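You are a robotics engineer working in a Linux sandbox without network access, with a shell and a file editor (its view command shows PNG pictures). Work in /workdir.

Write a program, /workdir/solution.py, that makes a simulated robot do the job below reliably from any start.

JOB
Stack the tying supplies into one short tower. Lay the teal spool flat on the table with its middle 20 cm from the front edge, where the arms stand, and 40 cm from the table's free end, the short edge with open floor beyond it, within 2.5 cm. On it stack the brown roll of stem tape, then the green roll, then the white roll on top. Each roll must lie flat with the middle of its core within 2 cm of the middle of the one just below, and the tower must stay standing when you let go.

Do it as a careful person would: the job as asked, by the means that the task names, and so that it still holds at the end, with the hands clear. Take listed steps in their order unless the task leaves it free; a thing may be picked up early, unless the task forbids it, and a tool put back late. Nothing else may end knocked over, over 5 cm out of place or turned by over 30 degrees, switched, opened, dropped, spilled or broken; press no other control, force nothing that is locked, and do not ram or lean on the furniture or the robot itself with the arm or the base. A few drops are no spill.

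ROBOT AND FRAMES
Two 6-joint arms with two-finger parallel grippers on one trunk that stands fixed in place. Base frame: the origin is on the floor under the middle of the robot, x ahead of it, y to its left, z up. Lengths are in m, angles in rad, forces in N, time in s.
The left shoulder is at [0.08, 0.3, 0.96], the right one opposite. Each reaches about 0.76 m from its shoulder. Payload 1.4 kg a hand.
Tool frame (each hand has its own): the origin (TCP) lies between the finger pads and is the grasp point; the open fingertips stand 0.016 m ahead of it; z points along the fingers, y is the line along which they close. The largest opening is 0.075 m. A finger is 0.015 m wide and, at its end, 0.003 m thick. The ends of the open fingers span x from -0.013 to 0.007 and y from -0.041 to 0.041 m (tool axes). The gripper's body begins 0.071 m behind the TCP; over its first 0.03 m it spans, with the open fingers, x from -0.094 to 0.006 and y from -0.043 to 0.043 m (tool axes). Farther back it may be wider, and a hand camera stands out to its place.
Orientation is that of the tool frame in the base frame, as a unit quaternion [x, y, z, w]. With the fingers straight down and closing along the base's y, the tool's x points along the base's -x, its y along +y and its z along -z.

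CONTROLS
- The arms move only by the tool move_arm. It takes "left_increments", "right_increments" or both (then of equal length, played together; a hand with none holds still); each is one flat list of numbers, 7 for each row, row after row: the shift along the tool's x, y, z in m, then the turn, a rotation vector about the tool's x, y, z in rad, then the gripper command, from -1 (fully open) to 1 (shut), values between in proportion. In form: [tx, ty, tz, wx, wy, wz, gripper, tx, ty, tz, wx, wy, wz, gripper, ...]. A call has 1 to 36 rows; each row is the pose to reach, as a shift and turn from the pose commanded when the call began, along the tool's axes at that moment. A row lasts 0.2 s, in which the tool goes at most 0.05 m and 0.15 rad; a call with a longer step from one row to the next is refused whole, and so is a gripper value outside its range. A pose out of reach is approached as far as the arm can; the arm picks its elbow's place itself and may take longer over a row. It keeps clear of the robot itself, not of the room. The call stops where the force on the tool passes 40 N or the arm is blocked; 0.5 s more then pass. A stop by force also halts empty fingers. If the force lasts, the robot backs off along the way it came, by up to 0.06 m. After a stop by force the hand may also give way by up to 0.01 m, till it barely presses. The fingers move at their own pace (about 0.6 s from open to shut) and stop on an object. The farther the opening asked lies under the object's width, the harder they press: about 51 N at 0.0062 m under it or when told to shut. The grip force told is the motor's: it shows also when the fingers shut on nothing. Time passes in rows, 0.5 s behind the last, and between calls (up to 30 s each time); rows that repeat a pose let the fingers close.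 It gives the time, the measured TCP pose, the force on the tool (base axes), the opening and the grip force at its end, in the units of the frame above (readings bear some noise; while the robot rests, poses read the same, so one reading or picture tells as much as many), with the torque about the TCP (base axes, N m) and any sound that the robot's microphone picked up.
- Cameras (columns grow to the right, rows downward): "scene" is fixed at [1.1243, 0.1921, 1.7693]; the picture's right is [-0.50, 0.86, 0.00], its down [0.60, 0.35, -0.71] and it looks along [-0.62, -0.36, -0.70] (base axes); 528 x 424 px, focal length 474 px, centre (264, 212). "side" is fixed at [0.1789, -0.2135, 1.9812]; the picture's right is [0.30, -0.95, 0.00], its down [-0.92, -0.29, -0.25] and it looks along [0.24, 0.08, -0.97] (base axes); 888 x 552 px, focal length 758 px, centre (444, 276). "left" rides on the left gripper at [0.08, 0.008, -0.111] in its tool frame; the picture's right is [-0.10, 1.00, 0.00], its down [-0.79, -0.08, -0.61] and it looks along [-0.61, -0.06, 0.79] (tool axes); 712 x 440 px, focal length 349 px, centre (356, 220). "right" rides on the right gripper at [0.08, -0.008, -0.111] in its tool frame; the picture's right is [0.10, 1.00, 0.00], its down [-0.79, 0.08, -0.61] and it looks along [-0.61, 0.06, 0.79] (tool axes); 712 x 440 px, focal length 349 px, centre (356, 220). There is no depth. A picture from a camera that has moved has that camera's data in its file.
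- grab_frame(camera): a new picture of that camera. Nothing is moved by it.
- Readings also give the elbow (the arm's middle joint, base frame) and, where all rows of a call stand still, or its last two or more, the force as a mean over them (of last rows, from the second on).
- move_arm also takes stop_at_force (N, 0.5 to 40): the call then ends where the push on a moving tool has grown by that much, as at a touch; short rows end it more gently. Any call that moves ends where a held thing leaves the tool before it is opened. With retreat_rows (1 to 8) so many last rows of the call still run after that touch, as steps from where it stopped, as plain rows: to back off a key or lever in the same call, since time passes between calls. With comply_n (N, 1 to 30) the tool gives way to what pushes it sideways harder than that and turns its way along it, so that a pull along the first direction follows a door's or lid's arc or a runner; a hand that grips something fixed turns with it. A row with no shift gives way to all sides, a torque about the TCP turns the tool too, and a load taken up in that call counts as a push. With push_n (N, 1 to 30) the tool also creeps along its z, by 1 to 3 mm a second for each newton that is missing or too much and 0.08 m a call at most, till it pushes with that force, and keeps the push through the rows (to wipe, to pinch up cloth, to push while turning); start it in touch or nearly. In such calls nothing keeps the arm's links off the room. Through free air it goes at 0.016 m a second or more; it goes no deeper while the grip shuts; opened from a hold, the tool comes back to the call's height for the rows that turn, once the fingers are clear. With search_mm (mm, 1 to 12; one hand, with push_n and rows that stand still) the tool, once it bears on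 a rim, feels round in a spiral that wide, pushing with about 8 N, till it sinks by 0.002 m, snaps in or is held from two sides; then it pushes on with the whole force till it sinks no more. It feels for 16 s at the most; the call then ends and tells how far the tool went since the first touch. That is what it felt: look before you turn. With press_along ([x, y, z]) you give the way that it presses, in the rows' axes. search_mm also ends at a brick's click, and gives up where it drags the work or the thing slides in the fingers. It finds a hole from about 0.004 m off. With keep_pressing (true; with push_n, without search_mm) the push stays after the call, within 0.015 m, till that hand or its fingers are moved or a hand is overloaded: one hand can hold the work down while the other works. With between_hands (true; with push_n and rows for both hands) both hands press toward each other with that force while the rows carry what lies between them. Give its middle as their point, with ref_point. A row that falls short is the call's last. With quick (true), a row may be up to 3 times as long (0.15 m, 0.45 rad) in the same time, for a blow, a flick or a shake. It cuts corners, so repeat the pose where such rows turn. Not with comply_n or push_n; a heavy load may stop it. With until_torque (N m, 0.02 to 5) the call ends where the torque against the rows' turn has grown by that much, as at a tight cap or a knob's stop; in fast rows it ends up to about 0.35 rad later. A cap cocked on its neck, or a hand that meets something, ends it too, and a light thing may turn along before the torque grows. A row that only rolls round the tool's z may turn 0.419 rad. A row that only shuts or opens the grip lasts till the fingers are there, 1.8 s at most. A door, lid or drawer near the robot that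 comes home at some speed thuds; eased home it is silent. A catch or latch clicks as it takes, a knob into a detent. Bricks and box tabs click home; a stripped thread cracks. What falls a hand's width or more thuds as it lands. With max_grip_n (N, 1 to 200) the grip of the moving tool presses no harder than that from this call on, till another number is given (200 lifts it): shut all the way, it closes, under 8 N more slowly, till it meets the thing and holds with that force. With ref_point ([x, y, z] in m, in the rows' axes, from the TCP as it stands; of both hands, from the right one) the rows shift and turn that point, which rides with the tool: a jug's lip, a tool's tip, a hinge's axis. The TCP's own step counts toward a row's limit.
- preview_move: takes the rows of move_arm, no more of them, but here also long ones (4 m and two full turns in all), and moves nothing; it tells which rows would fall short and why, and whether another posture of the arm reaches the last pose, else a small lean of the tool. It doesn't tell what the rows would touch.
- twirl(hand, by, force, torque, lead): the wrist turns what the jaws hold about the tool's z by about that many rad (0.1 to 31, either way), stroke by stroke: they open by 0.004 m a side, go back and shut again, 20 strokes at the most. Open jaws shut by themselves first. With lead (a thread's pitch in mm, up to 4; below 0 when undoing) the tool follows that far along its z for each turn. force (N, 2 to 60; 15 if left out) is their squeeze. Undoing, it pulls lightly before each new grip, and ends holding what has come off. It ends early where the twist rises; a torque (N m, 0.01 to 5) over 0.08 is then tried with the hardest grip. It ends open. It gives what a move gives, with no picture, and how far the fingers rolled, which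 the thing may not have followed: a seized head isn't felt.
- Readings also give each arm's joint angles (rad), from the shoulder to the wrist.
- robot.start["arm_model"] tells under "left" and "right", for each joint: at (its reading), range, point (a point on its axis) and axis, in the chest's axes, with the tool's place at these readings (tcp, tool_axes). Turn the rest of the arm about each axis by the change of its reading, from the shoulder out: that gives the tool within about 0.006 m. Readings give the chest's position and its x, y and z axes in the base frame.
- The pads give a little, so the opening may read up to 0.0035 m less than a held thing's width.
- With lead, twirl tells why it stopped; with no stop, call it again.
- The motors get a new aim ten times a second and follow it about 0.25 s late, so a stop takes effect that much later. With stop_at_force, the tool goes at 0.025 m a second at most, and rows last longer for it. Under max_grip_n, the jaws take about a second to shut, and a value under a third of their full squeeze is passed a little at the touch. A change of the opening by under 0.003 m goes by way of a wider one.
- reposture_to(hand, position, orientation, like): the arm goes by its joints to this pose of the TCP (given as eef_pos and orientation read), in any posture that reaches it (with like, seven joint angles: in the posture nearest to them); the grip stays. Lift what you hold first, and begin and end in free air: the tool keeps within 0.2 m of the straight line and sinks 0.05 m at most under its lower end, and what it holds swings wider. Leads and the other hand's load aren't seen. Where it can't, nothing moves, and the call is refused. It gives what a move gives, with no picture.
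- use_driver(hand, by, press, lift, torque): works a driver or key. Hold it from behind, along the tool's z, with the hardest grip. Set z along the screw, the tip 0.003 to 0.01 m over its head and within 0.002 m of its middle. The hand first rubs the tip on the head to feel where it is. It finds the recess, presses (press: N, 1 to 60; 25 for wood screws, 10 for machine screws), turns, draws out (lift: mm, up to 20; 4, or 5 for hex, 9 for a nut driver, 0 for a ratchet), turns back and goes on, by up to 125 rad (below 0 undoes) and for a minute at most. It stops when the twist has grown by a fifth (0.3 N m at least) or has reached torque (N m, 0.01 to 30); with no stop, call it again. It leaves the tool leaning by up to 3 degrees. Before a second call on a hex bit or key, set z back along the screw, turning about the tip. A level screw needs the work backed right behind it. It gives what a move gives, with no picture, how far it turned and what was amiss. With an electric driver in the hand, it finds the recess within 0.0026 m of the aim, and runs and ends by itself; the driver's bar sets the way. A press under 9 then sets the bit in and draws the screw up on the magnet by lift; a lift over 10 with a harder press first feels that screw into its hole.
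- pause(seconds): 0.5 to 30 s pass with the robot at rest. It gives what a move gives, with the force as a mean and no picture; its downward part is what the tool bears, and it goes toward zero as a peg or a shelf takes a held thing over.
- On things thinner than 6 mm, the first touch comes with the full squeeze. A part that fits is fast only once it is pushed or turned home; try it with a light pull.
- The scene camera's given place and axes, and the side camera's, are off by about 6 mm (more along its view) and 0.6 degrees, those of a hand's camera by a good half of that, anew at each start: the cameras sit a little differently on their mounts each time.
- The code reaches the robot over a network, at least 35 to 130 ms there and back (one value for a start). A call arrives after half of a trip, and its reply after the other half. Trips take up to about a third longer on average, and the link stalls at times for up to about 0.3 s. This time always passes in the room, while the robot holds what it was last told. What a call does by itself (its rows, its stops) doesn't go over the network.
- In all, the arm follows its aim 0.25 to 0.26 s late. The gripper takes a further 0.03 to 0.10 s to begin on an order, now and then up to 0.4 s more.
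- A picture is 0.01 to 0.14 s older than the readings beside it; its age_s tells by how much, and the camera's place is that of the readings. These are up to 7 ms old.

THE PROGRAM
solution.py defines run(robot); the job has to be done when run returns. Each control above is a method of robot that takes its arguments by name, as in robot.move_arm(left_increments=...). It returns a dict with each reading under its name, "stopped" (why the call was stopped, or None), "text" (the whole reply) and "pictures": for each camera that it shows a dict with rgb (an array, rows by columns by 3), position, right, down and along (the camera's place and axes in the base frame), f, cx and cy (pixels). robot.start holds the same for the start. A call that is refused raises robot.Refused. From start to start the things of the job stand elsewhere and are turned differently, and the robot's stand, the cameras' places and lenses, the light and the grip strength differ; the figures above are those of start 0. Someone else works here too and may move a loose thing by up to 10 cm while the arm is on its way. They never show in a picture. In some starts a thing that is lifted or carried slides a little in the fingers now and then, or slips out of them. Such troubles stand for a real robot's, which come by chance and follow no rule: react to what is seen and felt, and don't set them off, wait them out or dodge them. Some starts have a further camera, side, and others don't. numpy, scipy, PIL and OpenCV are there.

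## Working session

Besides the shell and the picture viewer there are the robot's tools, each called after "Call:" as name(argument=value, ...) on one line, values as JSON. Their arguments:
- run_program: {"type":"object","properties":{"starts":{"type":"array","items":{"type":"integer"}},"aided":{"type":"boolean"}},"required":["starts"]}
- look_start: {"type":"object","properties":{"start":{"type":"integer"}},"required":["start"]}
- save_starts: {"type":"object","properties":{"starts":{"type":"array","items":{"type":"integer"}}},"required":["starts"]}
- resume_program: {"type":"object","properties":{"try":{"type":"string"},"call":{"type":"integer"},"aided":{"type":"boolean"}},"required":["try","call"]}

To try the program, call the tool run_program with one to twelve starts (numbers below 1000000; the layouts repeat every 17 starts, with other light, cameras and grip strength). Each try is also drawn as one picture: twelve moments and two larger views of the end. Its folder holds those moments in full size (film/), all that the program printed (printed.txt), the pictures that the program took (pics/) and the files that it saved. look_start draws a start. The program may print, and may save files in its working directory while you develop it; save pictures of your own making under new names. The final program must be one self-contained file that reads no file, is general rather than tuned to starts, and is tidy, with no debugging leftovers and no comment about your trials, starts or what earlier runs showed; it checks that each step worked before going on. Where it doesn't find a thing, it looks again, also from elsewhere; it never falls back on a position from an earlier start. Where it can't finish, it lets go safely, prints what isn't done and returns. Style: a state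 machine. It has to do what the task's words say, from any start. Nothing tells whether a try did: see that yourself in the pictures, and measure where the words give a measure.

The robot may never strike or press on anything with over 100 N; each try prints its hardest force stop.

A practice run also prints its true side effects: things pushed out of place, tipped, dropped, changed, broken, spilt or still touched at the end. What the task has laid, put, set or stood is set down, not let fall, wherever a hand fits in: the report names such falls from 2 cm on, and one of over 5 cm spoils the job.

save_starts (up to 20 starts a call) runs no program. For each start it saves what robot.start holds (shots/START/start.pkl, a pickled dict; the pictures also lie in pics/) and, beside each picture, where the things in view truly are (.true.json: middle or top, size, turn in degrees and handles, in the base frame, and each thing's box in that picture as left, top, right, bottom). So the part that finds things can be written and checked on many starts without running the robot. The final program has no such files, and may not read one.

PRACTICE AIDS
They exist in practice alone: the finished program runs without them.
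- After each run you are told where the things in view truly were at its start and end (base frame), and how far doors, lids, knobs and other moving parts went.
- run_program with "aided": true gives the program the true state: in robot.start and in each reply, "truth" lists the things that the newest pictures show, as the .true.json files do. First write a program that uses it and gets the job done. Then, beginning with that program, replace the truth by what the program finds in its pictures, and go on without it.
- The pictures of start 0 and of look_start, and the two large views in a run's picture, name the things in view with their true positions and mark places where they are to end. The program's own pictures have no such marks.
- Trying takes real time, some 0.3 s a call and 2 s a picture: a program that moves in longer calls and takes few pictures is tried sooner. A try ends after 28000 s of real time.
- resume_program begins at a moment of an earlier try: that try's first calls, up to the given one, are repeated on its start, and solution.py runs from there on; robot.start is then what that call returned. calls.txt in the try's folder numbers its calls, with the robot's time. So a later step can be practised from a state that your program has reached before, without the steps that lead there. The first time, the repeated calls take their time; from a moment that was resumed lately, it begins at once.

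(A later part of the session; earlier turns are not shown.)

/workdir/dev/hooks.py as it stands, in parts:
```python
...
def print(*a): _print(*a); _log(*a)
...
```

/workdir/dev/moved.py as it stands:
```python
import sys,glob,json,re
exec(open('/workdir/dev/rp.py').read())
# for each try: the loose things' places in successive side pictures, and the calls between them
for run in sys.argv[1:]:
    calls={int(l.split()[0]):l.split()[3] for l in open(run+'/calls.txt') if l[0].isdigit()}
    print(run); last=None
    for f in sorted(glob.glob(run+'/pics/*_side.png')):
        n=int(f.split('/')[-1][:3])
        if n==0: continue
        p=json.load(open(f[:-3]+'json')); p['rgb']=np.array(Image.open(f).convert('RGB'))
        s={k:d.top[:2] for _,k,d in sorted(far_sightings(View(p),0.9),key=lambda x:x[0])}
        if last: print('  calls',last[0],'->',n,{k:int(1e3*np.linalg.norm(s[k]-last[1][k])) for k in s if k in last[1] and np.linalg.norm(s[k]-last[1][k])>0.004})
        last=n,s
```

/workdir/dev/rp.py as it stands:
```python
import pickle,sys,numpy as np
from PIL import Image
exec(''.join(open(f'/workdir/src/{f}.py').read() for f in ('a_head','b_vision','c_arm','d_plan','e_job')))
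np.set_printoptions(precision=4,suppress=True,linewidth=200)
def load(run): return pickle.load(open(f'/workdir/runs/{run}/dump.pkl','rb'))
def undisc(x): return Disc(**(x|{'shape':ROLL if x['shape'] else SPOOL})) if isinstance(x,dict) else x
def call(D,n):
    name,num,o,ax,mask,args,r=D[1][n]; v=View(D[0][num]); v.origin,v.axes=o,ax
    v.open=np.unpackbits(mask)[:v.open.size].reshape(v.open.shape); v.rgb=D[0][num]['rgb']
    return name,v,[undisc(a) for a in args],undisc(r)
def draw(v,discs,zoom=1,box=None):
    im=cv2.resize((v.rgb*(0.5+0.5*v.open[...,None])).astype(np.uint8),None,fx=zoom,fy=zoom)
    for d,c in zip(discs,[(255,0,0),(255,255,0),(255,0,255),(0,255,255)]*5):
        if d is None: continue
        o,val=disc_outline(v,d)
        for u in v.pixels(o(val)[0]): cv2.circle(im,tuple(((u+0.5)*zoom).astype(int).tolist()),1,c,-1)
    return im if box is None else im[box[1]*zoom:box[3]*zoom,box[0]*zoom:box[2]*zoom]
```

Call:
run_program(starts=[1020,1021,1022,1023,1024,1025,1026])

```text
start 1020: the program ran to its end; ended at 181 s after 144 calls; force stops 0; side effects: none; picture: runs/025_start1020/film.png
truly, at the start (base frame, m): trim spool middle [0.467, 0.115, 0.91], turned -16.0 degrees; bouquet table top [0.63, -0.1, 0.9], turned -90.0 degrees; stem tape middle [0.417, -0.154, 0.906], turned 16.0 degrees; stem tape middle [0.408, -0.019, 0.906], turned 93.0 degrees; stem tape middle [0.513, -0.162, 0.906], turned 95.0 degrees; aspidistra leaf middle [0.449, -0.395, 0.909], turned -85.0 degrees; leaf shine spray middle [0.652, -0.28, 1.012], turned 110.0 degrees; leaf shine spray trigger middle [0.662, -0.309, 1.08], turned to -0.0 degrees (shut 0.0, open 20.0)
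truly, at the end (base frame, m): trim spool middle [0.562, -0.052, 0.91], turned -30.0 degrees; bouquet table top [0.63, -0.1, 0.9], turned -90.0 degrees; stem tape middle [0.563, -0.052, 0.926], turned 19.0 degrees; stem tape middle [0.564, -0.051, 0.939], turned 90.0 degrees; stem tape middle [0.565, -0.051, 0.952], turned 105.0 degrees; aspidistra leaf middle [0.449, -0.395, 0.909], turned -85.0 degrees; leaf shine spray trigger middle [0.662, -0.309, 1.08], turned to -0.0 degrees (shut 0.0, open 20.0); leaf shine spray middle [0.652, -0.28, 1.012], turned 110.0 degrees
truly, parts that move: leaf shine spray trigger turns from 0 (shut) to 20 (open) degrees: -0 at the start, -0 to -0 on the way, -0 at the end
Setback in PICK: the green roll isn't where it was
Done: the tower stands on its spot.

start 1021: the program ran to its end; ended at 236 s after 182 calls; force stops 0; side effects: none; picture: runs/025_start1021/film.png
truly, at the start (base frame, m): trim spool middle [0.47, 0.157, 0.91], turned -90.0 degrees; bouquet table top [0.63, -0.1, 0.9], turned -90.0 degrees; stem tape middle [0.414, -0.04, 0.906], turned -144.0 degrees; stem tape middle [0.528, 0.048, 0.906], turned 95.0 degrees; stem tape middle [0.52, -0.153, 0.906], turned -90.0 degrees; aspidistra leaf middle [0.487, -0.358, 0.909], turned -85.0 degrees; leaf shine spray middle [0.69, -0.243, 1.012], turned 110.0 degrees; leaf shine spray trigger middle [0.7, -0.272, 1.08], turned to -0.0 degrees (shut 0.0, open 20.0)
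truly, at the end (base frame, m): trim spool middle [0.562, -0.047, 0.91], turned -99.0 degrees; bouquet table top [0.63, -0.1, 0.9], turned -90.0 degrees; stem tape middle [0.563, -0.048, 0.926], turned -153.0 degrees; stem tape middle [0.563, -0.045, 0.939], turned 89.0 degrees; stem tape middle [0.567, -0.049, 0.952], turned -81.0 degrees; aspidistra leaf middle [0.487, -0.358, 0.909], turned -85.0 degrees
truly, parts that move: leaf shine spray trigger turns from 0 (shut) to 20 (open) degrees: -0 at the start, -0 to -0 on the way, -0 at the end
Setback in SLIDE: the spool isn't where it was
Setback in SLIDE: the spool didn't follow the fingertips
Done: the tower stands on its spot.

start 1022: the program ran to its end; ended at 190 s after 150 calls; force stops 0; side effects: none; picture: runs/025_start1022/film.png
truly, at the start (base frame, m): trim spool middle [0.55, 0.134, 0.91], turned 100.0 degrees; bouquet table top [0.63, 0.0, 0.9], turned -90.0 degrees; stem tape middle [0.422, -0.068, 0.906], turned -24.0 degrees; stem tape middle [0.43, 0.034, 0.906], turned -145.0 degrees; stem tape middle [0.618, -0.075, 0.906], turned -109.0 degrees; aspidistra leaf middle [0.487, -0.344, 0.909], turned -85.0 degrees; leaf shine spray middle [0.69, -0.229, 1.012], turned 110.0 degrees; leaf shine spray trigger middle [0.7, -0.258, 1.08], turned to -0.0 degrees (shut 0.0, open 20.0)
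truly, at the end (base frame, m): trim spool middle [0.559, 0.052, 0.91], turned 96.0 degrees; bouquet table top [0.63, 0.0, 0.9], turned -90.0 degrees; stem tape middle [0.56, 0.05, 0.926], turned -6.0 degrees; stem tape middle [0.56, 0.05, 0.939], turned -136.0 degrees; stem tape middle [0.564, 0.052, 0.952], turned -96.0 degrees; aspidistra leaf middle [0.487, -0.344, 0.909], turned -85.0 degrees
truly, parts that move: leaf shine spray trigger turns from 0 (shut) to 20 (open) degrees: -0 at the start, -0 to -0 on the way, -0 at the end
Done: the tower stands on its spot.

start 1023: the program ran to its end; ended at 179 s after 144 calls; force stops 0; side effects: none; picture: runs/025_start1023/film.png
truly, at the start (base frame, m): trim spool middle [0.47, 0.207, 0.91], turned -90.0 degrees; bouquet table top [0.63, -0.05, 0.9], turned -90.0 degrees; stem tape middle [0.437, -0.01, 0.906], turned 72.0 degrees; stem tape middle [0.458, 0.085, 0.906], turned 174.0 degrees; stem tape middle [0.52, -0.103, 0.906], turned -90.0 degrees; aspidistra leaf middle [0.487, -0.308, 0.909], turned -85.0 degrees; leaf shine spray middle [0.69, -0.193, 1.012], turned 110.0 degrees; leaf shine spray trigger middle [0.7, -0.222, 1.08], turned to -0.0 degrees (shut 0.0, open 20.0)
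truly, at the end (base frame, m): trim spool middle [0.56, 0.001, 0.91], turned -108.0 degrees; bouquet table top [0.63, -0.05, 0.9], turned -90.0 degrees; stem tape middle [0.559, 0.002, 0.926], turned 81.0 degrees; stem tape middle [0.561, 0.001, 0.939], turned 172.0 degrees; stem tape middle [0.562, 0.002, 0.952], turned -82.0 degrees; aspidistra leaf middle [0.487, -0.308, 0.909], turned -85.0 degrees
truly, parts that move: leaf shine spray trigger turns from 0 (shut) to 20 (open) degrees: -0 at the start, -0 to -0 on the way, -0 at the end
Done: the tower stands on its spot.

start 1024: the program ran to its end; ended at 185 s after 143 calls; force stops 0; side effects: none; picture: runs/025_start1024/film.png
truly, at the start (base frame, m): trim spool middle [0.449, 0.249, 0.91], turned 89.0 degrees; bouquet table top [0.63, 0.0, 0.9], turned -90.0 degrees; stem tape middle [0.428, 0.01, 0.906], turned 115.0 degrees; stem tape middle [0.417, 0.118, 0.906], turned 47.0 degrees; stem tape middle [0.52, -0.047, 0.906], turned -90.0 degrees; aspidistra leaf middle [0.487, -0.252, 0.909], turned -85.0 degrees; leaf shine spray middle [0.69, -0.137, 1.012], turned 110.0 degrees
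truly, at the end (base frame, m): trim spool middle [0.563, 0.057, 0.91], turned 73.0 degrees; bouquet table top [0.63, 0.0, 0.9], turned -90.0 degrees; stem tape middle [0.563, 0.055, 0.926], turned 127.0 degrees; stem tape middle [0.565, 0.055, 0.939], turned 48.0 degrees; stem tape middle [0.567, 0.051, 0.952], turned -79.0 degrees; aspidistra leaf middle [0.487, -0.252, 0.909], turned -85.0 degrees
truly, parts that move: leaf shine spray trigger turns from 0 (shut) to 20 (open) degrees: -0 at the start, -0 to -0 on the way, -0 at the end
Done: the tower stands on its spot.

start 1025: the program ran to its end; ended at 177 s after 141 calls; force stops 0; side effects: none; picture: runs/025_start1025/film.png
truly, at the start (base frame, m): trim spool middle [0.462, 0.096, 0.91], turned -89.0 degrees; bouquet table top [0.63, -0.1, 0.9], turned -90.0 degrees; stem tape middle [0.396, -0.12, 0.906], turned -90.0 degrees; stem tape middle [0.451, -0.017, 0.906], turned 171.0 degrees; stem tape middle [0.529, -0.153, 0.906], turned -3.0 degrees; aspidistra leaf middle [0.443, -0.395, 0.909], turned -85.0 degrees; leaf shine spray middle [0.646, -0.28, 1.012], turned 110.0 degrees; leaf shine spray trigger middle [0.656, -0.309, 1.08], turned to -0.0 degrees (shut 0.0, open 20.0)
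truly, at the end (base frame, m): trim spool middle [0.564, -0.049, 0.91], turned -94.0 degrees; bouquet table top [0.63, -0.1, 0.9], turned -90.0 degrees; stem tape middle [0.565, -0.049, 0.926], turned -91.0 degrees; stem tape middle [0.565, -0.048, 0.939], turned 161.0 degrees; stem tape middle [0.568, -0.046, 0.952], turned 6.0 degrees; aspidistra leaf middle [0.443, -0.395, 0.909], turned -85.0 degrees; leaf shine spray trigger middle [0.656, -0.309, 1.08], turned to -0.0 degrees (shut 0.0, open 20.0); leaf shine spray middle [0.646, -0.28, 1.012], turned 110.0 degrees
truly, parts that move: leaf shine spray trigger turns from 0 (shut) to 20 (open) degrees: -0 at the start, -0 to -0 on the way, -0 at the end
Done: the tower stands on its spot.

start 1026: the program ran to its end; ended at 180 s after 146 calls; force stops 0; side effects: none; picture: runs/025_start1026/film.png
truly, at the start (base frame, m): trim spool middle [0.506, 0.213, 0.91], turned -4.0 degrees; bouquet table top [0.73, 0.0, 0.9], turned -90.0 degrees; stem tape middle [0.501, -0.008, 0.906], turned -158.0 degrees; stem tape middle [0.545, 0.088, 0.906], turned 82.0 degrees; stem tape middle [0.589, -0.09, 0.906], turned -90.0 degrees; aspidistra leaf middle [0.556, -0.295, 0.909], turned -85.0 degrees; leaf shine spray middle [0.759, -0.18, 1.012], turned 110.0 degrees; leaf shine spray trigger middle [0.769, -0.209, 1.08], turned to -0.0 degrees (shut 0.0, open 20.0)
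truly, at the end (base frame, m): trim spool middle [0.656, 0.041, 0.91], turned -13.0 degrees; bouquet table top [0.73, 0.0, 0.9], turned -90.0 degrees; stem tape middle [0.656, 0.038, 0.926], turned -147.0 degrees; stem tape middle [0.661, 0.034, 0.939], turned 81.0 degrees; stem tape middle [0.665, 0.033, 0.952], turned -77.0 degrees; aspidistra leaf middle [0.556, -0.295, 0.909], turned -85.0 degrees
truly, parts that move: leaf shine spray trigger turns from 0 (shut) to 20 (open) degrees: -0 at the start, -0 to -0 on the way, -0 at the end
Done: the tower stands on its spot.
```

Call:
run_program(starts=[1027,1028,1029,1030,1031,1032,1033,1034,1035,1036])

```text
start 1027: the program ran to its end; ended at 180 s after 148 calls; force stops 0; side effects: none; picture: runs/026_start1027/film.png
truly, at the start (base frame, m): trim spool middle [0.47, 0.16, 0.91], turned -90.0 degrees; bouquet table top [0.63, -0.1, 0.9], turned -90.0 degrees; stem tape middle [0.451, -0.055, 0.906], turned 175.0 degrees; stem tape middle [0.452, 0.048, 0.906], turned 100.0 degrees; stem tape middle [0.52, -0.15, 0.906], turned -90.0 degrees; aspidistra leaf middle [0.487, -0.355, 0.909], turned -85.0 degrees; leaf shine spray middle [0.69, -0.24, 1.012], turned 110.0 degrees; leaf shine spray trigger middle [0.7, -0.269, 1.08], turned to -0.0 degrees (shut 0.0, open 20.0)
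truly, at the end (base frame, m): trim spool middle [0.56, -0.041, 0.91], turned -107.0 degrees; bouquet table top [0.63, -0.1, 0.9], turned -90.0 degrees; stem tape middle [0.561, -0.042, 0.926], turned 170.0 degrees; stem tape middle [0.562, -0.041, 0.939], turned 90.0 degrees; stem tape middle [0.563, -0.039, 0.952], turned -84.0 degrees; aspidistra leaf middle [0.487, -0.355, 0.909], turned -85.0 degrees
truly, parts that move: leaf shine spray trigger turns from 0 (shut) to 20 (open) degrees: -0 at the start, -0 to -0 on the way, -0 at the end
Done: the tower stands on its spot.

start 1028: the program ran to its end; ended at 181 s after 150 calls; force stops 0; side effects: none; picture: runs/026_start1028/film.png
truly, at the start (base frame, m): trim spool middle [0.489, 0.134, 0.91], turned -138.0 degrees; bouquet table top [0.63, -0.05, 0.9], turned -90.0 degrees; stem tape middle [0.463, -0.136, 0.906], turned -111.0 degrees; stem tape middle [0.429, -0.01, 0.906], turned 154.0 degrees; stem tape middle [0.553, -0.123, 0.906], turned 94.0 degrees; aspidistra leaf middle [0.487, -0.381, 0.909], turned -85.0 degrees; leaf shine spray middle [0.69, -0.266, 1.012], turned 110.0 degrees; leaf shine spray trigger middle [0.7, -0.295, 1.08], turned to -0.0 degrees (shut 0.0, open 20.0)
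truly, at the end (base frame, m): trim spool middle [0.563, 0.006, 0.91], turned -147.0 degrees; bouquet table top [0.63, -0.05, 0.9], turned -90.0 degrees; stem tape middle [0.562, 0.007, 0.926], turned -102.0 degrees; stem tape middle [0.562, 0.008, 0.939], turned 147.0 degrees; stem tape middle [0.562, 0.009, 0.952], turned 106.0 degrees; aspidistra leaf middle [0.487, -0.381, 0.909], turned -85.0 degrees
truly, parts that move: leaf shine spray trigger turns from 0 (shut) to 20 (open) degrees: -0 at the start, -0 to -0 on the way, -0 at the end
Done: the tower stands on its spot.

start 1029: the program ran to its end; ended at 183 s after 143 calls; force stops 0; side effects: none; picture: runs/026_start1029/film.png
truly, at the start (base frame, m): trim spool middle [0.432, 0.09, 0.91], turned -178.0 degrees; bouquet table top [0.63, -0.1, 0.9], turned -90.0 degrees; stem tape middle [0.408, -0.144, 0.906], turned -4.0 degrees; stem tape middle [0.421, -0.045, 0.906], turned -117.0 degrees; stem tape middle [0.495, -0.152, 0.906], turned -82.0 degrees; aspidistra leaf middle [0.457, -0.395, 0.909], turned -85.0 degrees; leaf shine spray middle [0.661, -0.28, 1.012], turned 110.0 degrees
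truly, at the end (base frame, m): trim spool middle [0.562, -0.049, 0.91], turned 170.0 degrees; bouquet table top [0.63, -0.1, 0.9], turned -90.0 degrees; stem tape middle [0.562, -0.049, 0.926], turned -2.0 degrees; stem tape middle [0.563, -0.048, 0.939], turned -126.0 degrees; stem tape middle [0.566, -0.048, 0.952], turned -74.0 degrees; aspidistra leaf middle [0.457, -0.395, 0.909], turned -85.0 degrees; leaf shine spray middle [0.661, -0.28, 1.012], turned 110.0 degrees
truly, parts that move: leaf shine spray trigger turns from 0 (shut) to 20 (open) degrees: -0 at the start, -0 to -0 on the way, -0 at the end
Done: the tower stands on its spot.

start 1030: the program ran to its end; ended at 164 s after 139 calls; force stops 0; side effects: none; picture: runs/026_start1030/film.png
truly, at the start (base frame, m): trim spool middle [0.47, 0.148, 0.91], turned -90.0 degrees; bouquet table top [0.63, 0.0, 0.9], turned -90.0 degrees; stem tape middle [0.429, -0.085, 0.906], turned -68.0 degrees; stem tape middle [0.523, -0.048, 0.906], turned 177.0 degrees; stem tape middle [0.52, -0.162, 0.906], turned -90.0 degrees; aspidistra leaf middle [0.487, -0.367, 0.909], turned -85.0 degrees; leaf shine spray middle [0.69, -0.252, 1.012], turned 110.0 degrees; leaf shine spray trigger middle [0.7, -0.281, 1.08], turned to -0.0 degrees (shut 0.0, open 20.0)
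truly, at the end (base frame, m): trim spool middle [0.565, 0.053, 0.91], turned -94.0 degrees; bouquet table top [0.63, 0.0, 0.9], turned -90.0 degrees; stem tape middle [0.569, 0.054, 0.926], turned -48.0 degrees; stem tape middle [0.569, 0.053, 0.939], turned 178.0 degrees; stem tape middle [0.571, 0.054, 0.952], turned -71.0 degrees; aspidistra leaf middle [0.487, -0.367, 0.909], turned -85.0 degrees
truly, parts that move: leaf shine spray trigger turns from 0 (shut) to 20 (open) degrees: -0 at the start, -0 to -0 on the way, -0 at the end
Done: the tower stands on its spot.

start 1031: the program ran to its end; ended at 169 s after 150 calls; force stops 0; side effects: none; picture: runs/026_start1031/film.png
truly, at the start (base frame, m): trim spool middle [0.376, 0.158, 0.91], turned -93.0 degrees; bouquet table top [0.58, -0.05, 0.9], turned -90.0 degrees; stem tape middle [0.37, -0.064, 0.906], turned -26.0 degrees; stem tape middle [0.406, 0.05, 0.906], turned 97.0 degrees; stem tape middle [0.47, -0.103, 0.906], turned -90.0 degrees; aspidistra leaf middle [0.437, -0.308, 0.909], turned -85.0 degrees
truly, at the end (base frame, m): trim spool middle [0.506, 0.003, 0.91], turned -109.0 degrees; bouquet table top [0.58, -0.05, 0.9], turned -90.0 degrees; stem tape middle [0.506, 0.005, 0.926], turned -30.0 degrees; stem tape middle [0.51, 0.001, 0.939], turned 99.0 degrees; stem tape middle [0.511, 0.002, 0.952], turned -82.0 degrees; aspidistra leaf middle [0.437, -0.308, 0.909], turned -85.0 degrees
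truly, parts that move: leaf shine spray trigger turns from 0 (shut) to 20 (open) degrees: -0 at the start, -0 to -0 on the way, -0 at the end
Done: the tower stands on its spot.

start 1032: the program ran to its end; ended at 163 s after 141 calls; force stops 0; side effects: none; picture: runs/026_start1032/film.png
truly, at the start (base frame, m): trim spool middle [0.47, 0.159, 0.91], turned -90.0 degrees; bouquet table top [0.63, 0.0, 0.9], turned -90.0 degrees; stem tape middle [0.425, -0.08, 0.906], turned 31.0 degrees; stem tape middle [0.446, 0.035, 0.906], turned -45.0 degrees; stem tape middle [0.547, -0.094, 0.906], turned 160.0 degrees; aspidistra leaf middle [0.487, -0.356, 0.909], turned -85.0 degrees; leaf shine spray middle [0.69, -0.241, 1.012], turned 110.0 degrees; leaf shine spray trigger middle [0.7, -0.27, 1.08], turned to -0.0 degrees (shut 0.0, open 20.0)
truly, at the end (base frame, m): trim spool middle [0.562, 0.051, 0.91], turned -101.0 degrees; bouquet table top [0.63, 0.0, 0.9], turned -90.0 degrees; stem tape middle [0.564, 0.049, 0.926], turned 50.0 degrees; stem tape middle [0.565, 0.047, 0.939], turned -37.0 degrees; stem tape middle [0.569, 0.048, 0.952], turned 171.0 degrees; aspidistra leaf middle [0.487, -0.356, 0.909], turned -85.0 degrees
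truly, parts that move: leaf shine spray trigger turns from 0 (shut) to 20 (open) degrees: -0 at the start, -0 to -0 on the way, -0 at the end
Done: the tower stands on its spot.

start 1033: the program ran to its end; ended at 195 s after 160 calls; force stops 0; side effects: none; picture: runs/026_start1033/film.png
truly, at the start (base frame, m): trim spool middle [0.452, 0.221, 0.91], turned -90.0 degrees; bouquet table top [0.63, 0.0, 0.9], turned -90.0 degrees; stem tape middle [0.438, -0.009, 0.906], turned -179.0 degrees; stem tape middle [0.432, 0.11, 0.906], turned -145.0 degrees; stem tape middle [0.479, -0.09, 0.906], turned -90.0 degrees; aspidistra leaf middle [0.446, -0.295, 0.909], turned -85.0 degrees; leaf shine spray middle [0.649, -0.18, 1.012], turned 110.0 degrees; leaf shine spray trigger middle [0.659, -0.209, 1.08], turned to -0.0 degrees (shut 0.0, open 20.0)
truly, at the end (base frame, m): trim spool middle [0.558, 0.049, 0.91], turned -116.0 degrees; bouquet table top [0.63, 0.0, 0.9], turned -90.0 degrees; stem tape middle [0.561, 0.05, 0.926], turned -166.0 degrees; stem tape middle [0.561, 0.048, 0.939], turned -144.0 degrees; stem tape middle [0.563, 0.046, 0.952], turned -74.0 degrees; aspidistra leaf middle [0.446, -0.295, 0.909], turned -85.0 degrees
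truly, parts that move: leaf shine spray trigger turns from 0 (shut) to 20 (open) degrees: -0 at the start, -0 to -0 on the way, -0 at the end
Setback in SLIDE: the spool isn't where it was
Done: the tower stands on its spot.

start 1034: the program ran to its end; ended at 182 s after 155 calls; force stops 0; side effects: none; picture: runs/026_start1034/film.png
truly, at the start (base frame, m): trim spool middle [0.42, 0.21, 0.91], turned -90.0 degrees; bouquet table top [0.58, -0.05, 0.9], turned -90.0 degrees; stem tape middle [0.39, -0.03, 0.906], turned -90.0 degrees; stem tape middle [0.398, 0.064, 0.906], turned -93.0 degrees; stem tape middle [0.47, -0.1, 0.906], turned -90.0 degrees; aspidistra leaf middle [0.437, -0.305, 0.909], turned -85.0 degrees
truly, at the end (base frame, m): trim spool middle [0.507, -0.003, 0.91], turned -107.0 degrees; bouquet table top [0.58, -0.05, 0.9], turned -90.0 degrees; stem tape middle [0.508, -0.002, 0.926], turned -90.0 degrees; stem tape middle [0.513, -0.003, 0.939], turned -91.0 degrees; stem tape middle [0.515, -0.003, 0.952], turned -83.0 degrees; aspidistra leaf middle [0.437, -0.305, 0.909], turned -85.0 degrees; leaf shine spray trigger middle [0.65, -0.219, 1.08], turned to -0.0 degrees (shut 0.0, open 20.0)
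truly, parts that move: leaf shine spray trigger turns from 0 (shut) to 20 (open) degrees: -0 at the start, -0 to -0 on the way, -0 at the end
Setback in PICK: the brown roll isn't where it was
Done: the tower stands on its spot.

start 1035: the program ran to its end; ended at 185 s after 148 calls; force stops 0; side effects: none; picture: runs/026_start1035/film.png
truly, at the start (base frame, m): trim spool middle [0.484, 0.131, 0.91], turned 175.0 degrees; bouquet table top [0.63, -0.1, 0.9], turned -90.0 degrees; stem tape middle [0.431, -0.114, 0.906], turned -73.0 degrees; stem tape middle [0.427, -0.01, 0.906], turned 136.0 degrees; stem tape middle [0.52, -0.156, 0.906], turned -90.0 degrees; aspidistra leaf middle [0.487, -0.361, 0.909], turned -85.0 degrees; leaf shine spray middle [0.69, -0.246, 1.012], turned 110.0 degrees; leaf shine spray trigger middle [0.7, -0.275, 1.08], turned to -0.0 degrees (shut 0.0, open 20.0)
truly, at the end (base frame, m): trim spool middle [0.563, -0.046, 0.91], turned 162.0 degrees; bouquet table top [0.63, -0.1, 0.9], turned -90.0 degrees; stem tape middle [0.566, -0.047, 0.926], turned -73.0 degrees; stem tape middle [0.567, -0.046, 0.939], turned 124.0 degrees; stem tape middle [0.569, -0.046, 0.952], turned -74.0 degrees; aspidistra leaf middle [0.487, -0.361, 0.909], turned -85.0 degrees
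truly, parts that move: leaf shine spray trigger turns from 0 (shut) to 20 (open) degrees: -0 at the start, -0 to -0 on the way, -0 at the end
Setback in PICK: the white roll isn't where it was
Done: the tower stands on its spot.

start 1036: the program ran to its end; ended at 176 s after 143 calls; force stops 0; side effects: none; picture: runs/026_start1036/film.png
truly, at the start (base frame, m): trim spool middle [0.477, 0.162, 0.91], turned 87.0 degrees; bouquet table top [0.63, -0.1, 0.9], turned -90.0 degrees; stem tape middle [0.403, -0.126, 0.906], turned 20.0 degrees; stem tape middle [0.435, 0.04, 0.906], turned -42.0 degrees; stem tape middle [0.52, -0.156, 0.906], turned -90.0 degrees; aspidistra leaf middle [0.487, -0.361, 0.909], turned -85.0 degrees; leaf shine spray middle [0.69, -0.246, 1.012], turned 110.0 degrees
truly, at the end (base frame, m): trim spool middle [0.56, -0.044, 0.91], turned 72.0 degrees; bouquet table top [0.63, -0.1, 0.9], turned -90.0 degrees; stem tape middle [0.56, -0.045, 0.926], turned 20.0 degrees; stem tape middle [0.561, -0.042, 0.939], turned -57.0 degrees; stem tape middle [0.565, -0.044, 0.952], turned -81.0 degrees; aspidistra leaf middle [0.487, -0.361, 0.909], turned -85.0 degrees
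truly, parts that move: leaf shine spray trigger turns from 0 (shut) to 20 (open) degrees: -0 at the start, -0 to -0 on the way, -0 at the end
Done: the tower stands on its spot.
```

```bash
cd /workdir && cmp solution.py runs/026_start1036/solution.py && cmp solution.py runs/025_start1020/solution.py && echo "same file" && python3 - <<'EOF'
import numpy as np
# start: goal, spool, brown, green, white (true end places, mm)
E={1020:[(560,-50),(562,-52),(563,-52),(564,-51),(565,-51)],1021:[(560,-50),(562,-47),(563,-48),(563,-45),(567,-49)],
1022:[(560,50),(559,52),(560,50),(560,50),(564,52)],1023:[(560,0),(560,1),(559,2),(561,1),(562,2)],
1024:[(560,50),(563,57),(563,55),(565,55),(567,51)],1025:[(560,-50),(564,-49),(565,-49),(565,-48),(568,-46)],
1026:[(660,50),(656,41),(656,38),(661,34),(665,33)],1027:[(560,-50),(560,-41),(561,-42),(562,-41),(563,-39)],
1028:[(560,0),(563,6),(562,7),(562,8),(562,9)],1029:[(560,-50),(562,-49),(562,-49),(563,-48),(566,-48)],
1030:[(560,50),(565,53),(569,54),(569,53),(571,54)],1031:[(510,0),(506,3),(506,5),(510,1),(511,2)],
1032:[(560,50),(562,51),(564,49),(565,47),(569,48)],1033:[(560,50),(558,49),(561,50),(561,48),(563,46)],
1034:[(510,0),(507,-3),(508,-2),(513,-3),(515,-3)],1035:[(560,-50),(563,-46),(566,-47),(567,-46),(569,-46)],
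1036:[(560,-50),(560,-44),(560,-45),(561,-42),(565,-44)]}
D=np.array([np.linalg.norm(np.diff(v,axis=0),axis=1) for v in E.values()])
print('worst spool %.1f mm, worst roll %.1f mm'%(D[:,0].max(),D[:,1:].max()))
EOF
python3 dev/moved.py runs/025_start{1020,1021} runs/026_start{1033,1034,1035}; ls runs/025_start1021/pics | grep png | head -24 | tr '\n' ' '; python3 - <<'EOF'
import glob
from PIL import Image,ImageDraw
fs=[f for f in sorted(glob.glob('/workdir/runs/025_start1021/pics/*.png')) if ('left' in f or 'right' in f) and not f.split('/')[-1].startswith('000')][:9]
W=Image.new('RGB',(3*474,3*293))
for i,f in enumerate(fs):
    im=Image.open(f).convert('RGB').resize((474,293)); ImageDraw.Draw(im).text((4,4),f.split('/')[-1],fill=(255,255,0)); W.paste(im,(i%3*474,i//3*293))
W.save('/workdir/pics/check_1021.png')
EOF
```

```text
same file
worst spool 9.8 mm, worst roll 6.4 mm
runs/025_start1020
  calls 6 -> 46 {'spool': 193}
  calls 46 -> 83 {'brown': 177}
  calls 83 -> 94 {'green': 58}
  calls 94 -> 132 {'green': 146}
  calls 132 -> 167 {'white': 130}
runs/025_start1021
  calls 6 -> 21 {'spool': 69}
  calls 21 -> 59 {'spool': 208}
  calls 59 -> 101 {'spool': 134}
  calls 101 -> 138 {'brown': 149}
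  calls 138 -> 173 {'green': 90}
  calls 173 -> 207 {'white': 131}
runs/026_start1033
  calls 6 -> 12 {}
  calls 12 -> 26 {'spool': 93}
  calls 26 -> 73 {'spool': 283}
  calls 73 -> 112 {'brown': 139}
  calls 112 -> 149 {'green': 149}
  calls 149 -> 183 {'white': 162}
runs/026_start1034
  calls 2 -> 50 {'spool': 230}
  calls 50 -> 62 {'brown': 57}
  calls 62 -> 100 {'brown': 175}
  calls 100 -> 136 {'green': 131}
  calls 136 -> 179 {'white': 108}
runs/026_start1035
  calls 6 -> 47 {'spool': 195}
  calls 47 -> 84 {'brown': 158}
  calls 84 -> 125 {'green': 156}
  calls 125 -> 136 {'white': 56}
  calls 136 -> 172 {'white': 166}
000_left.png 000_right.png 000_scene.png 000_side.png 006_side.png 007_scene.png 011_left.png 016_left.png 021_side.png 022_scene.png 025_left.png 030_left.png 032_left.png 039_left.png 042_left.png 044_left.png 046_left.png 049_left.png 051_left.png 053_left.png 059_side.png 060_scene.png 063_left.png 073_left.png 
```

View /workdir/pics/check_1021.png

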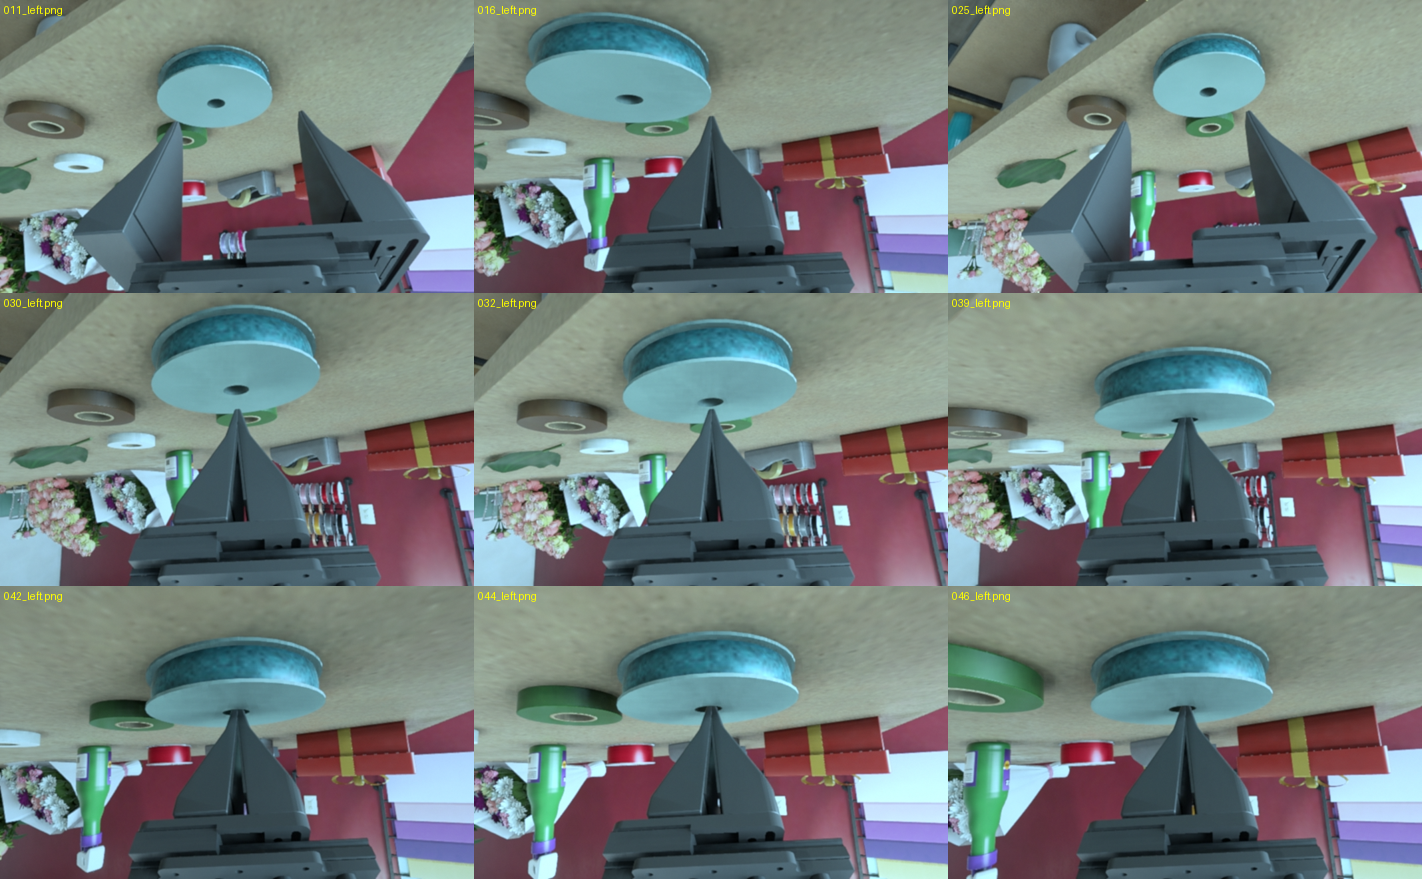

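```bash
cd /workdir && python3 - <<'EOF'
from PIL import Image,ImageDraw
fs=['049_left','051_left','053_left','063_left']
W=Image.new('RGB',(2*712,2*440))
for i,f in enumerate(fs):
    im=Image.open(f'/workdir/runs/025_start1021/pics/{f}.png').convert('RGB').resize((712,440)); ImageDraw.Draw(im).text((4,4),f,fill=(255,255,0)); W.paste(im,(i%2*712,i//2*440))
W.save('/workdir/pics/check_1021b.png')
EOF
```

```text
(no output)
```

View /workdir/pics/check_1021b.png

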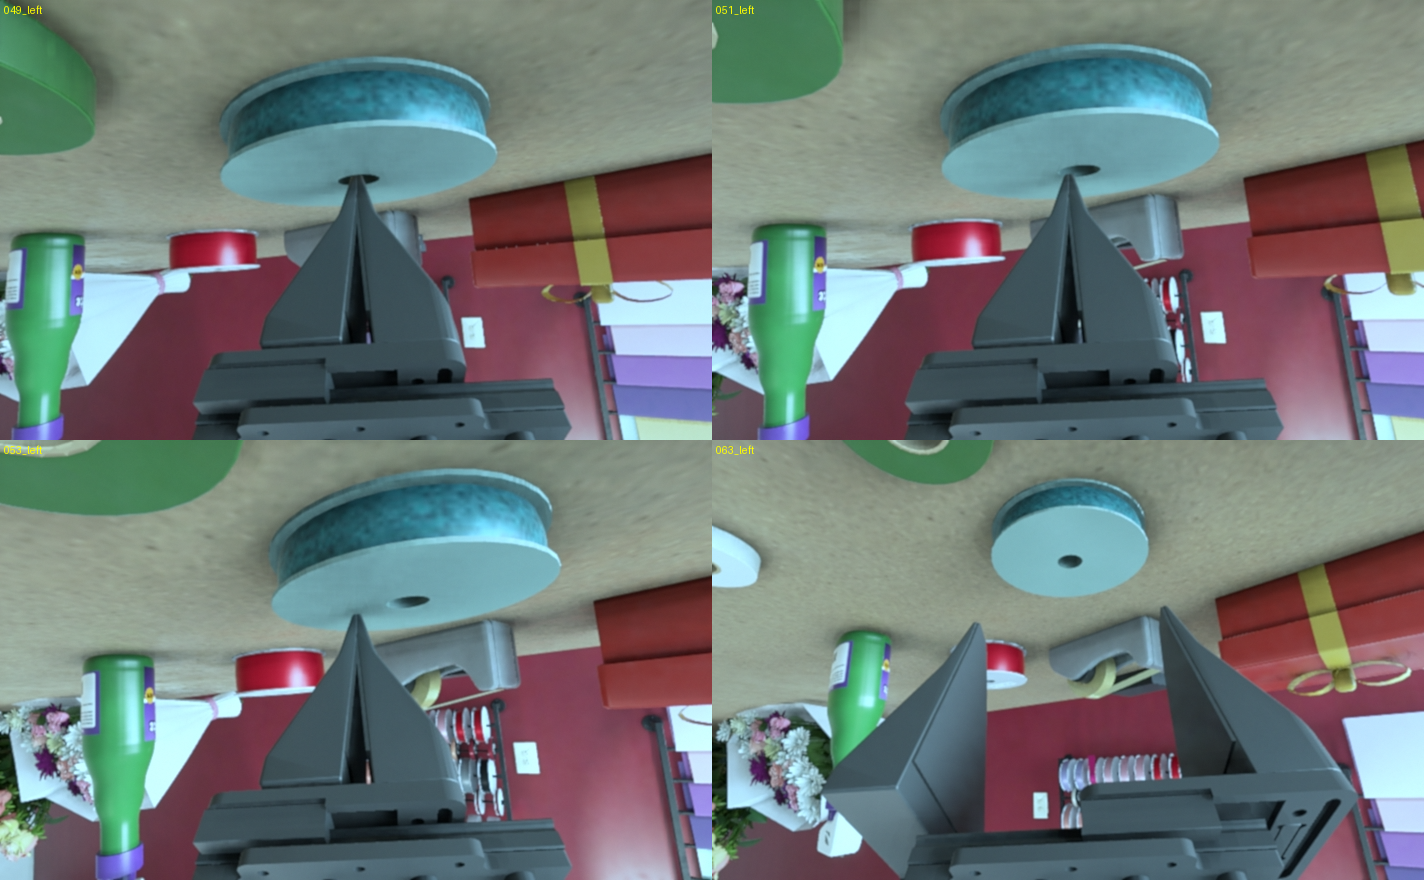

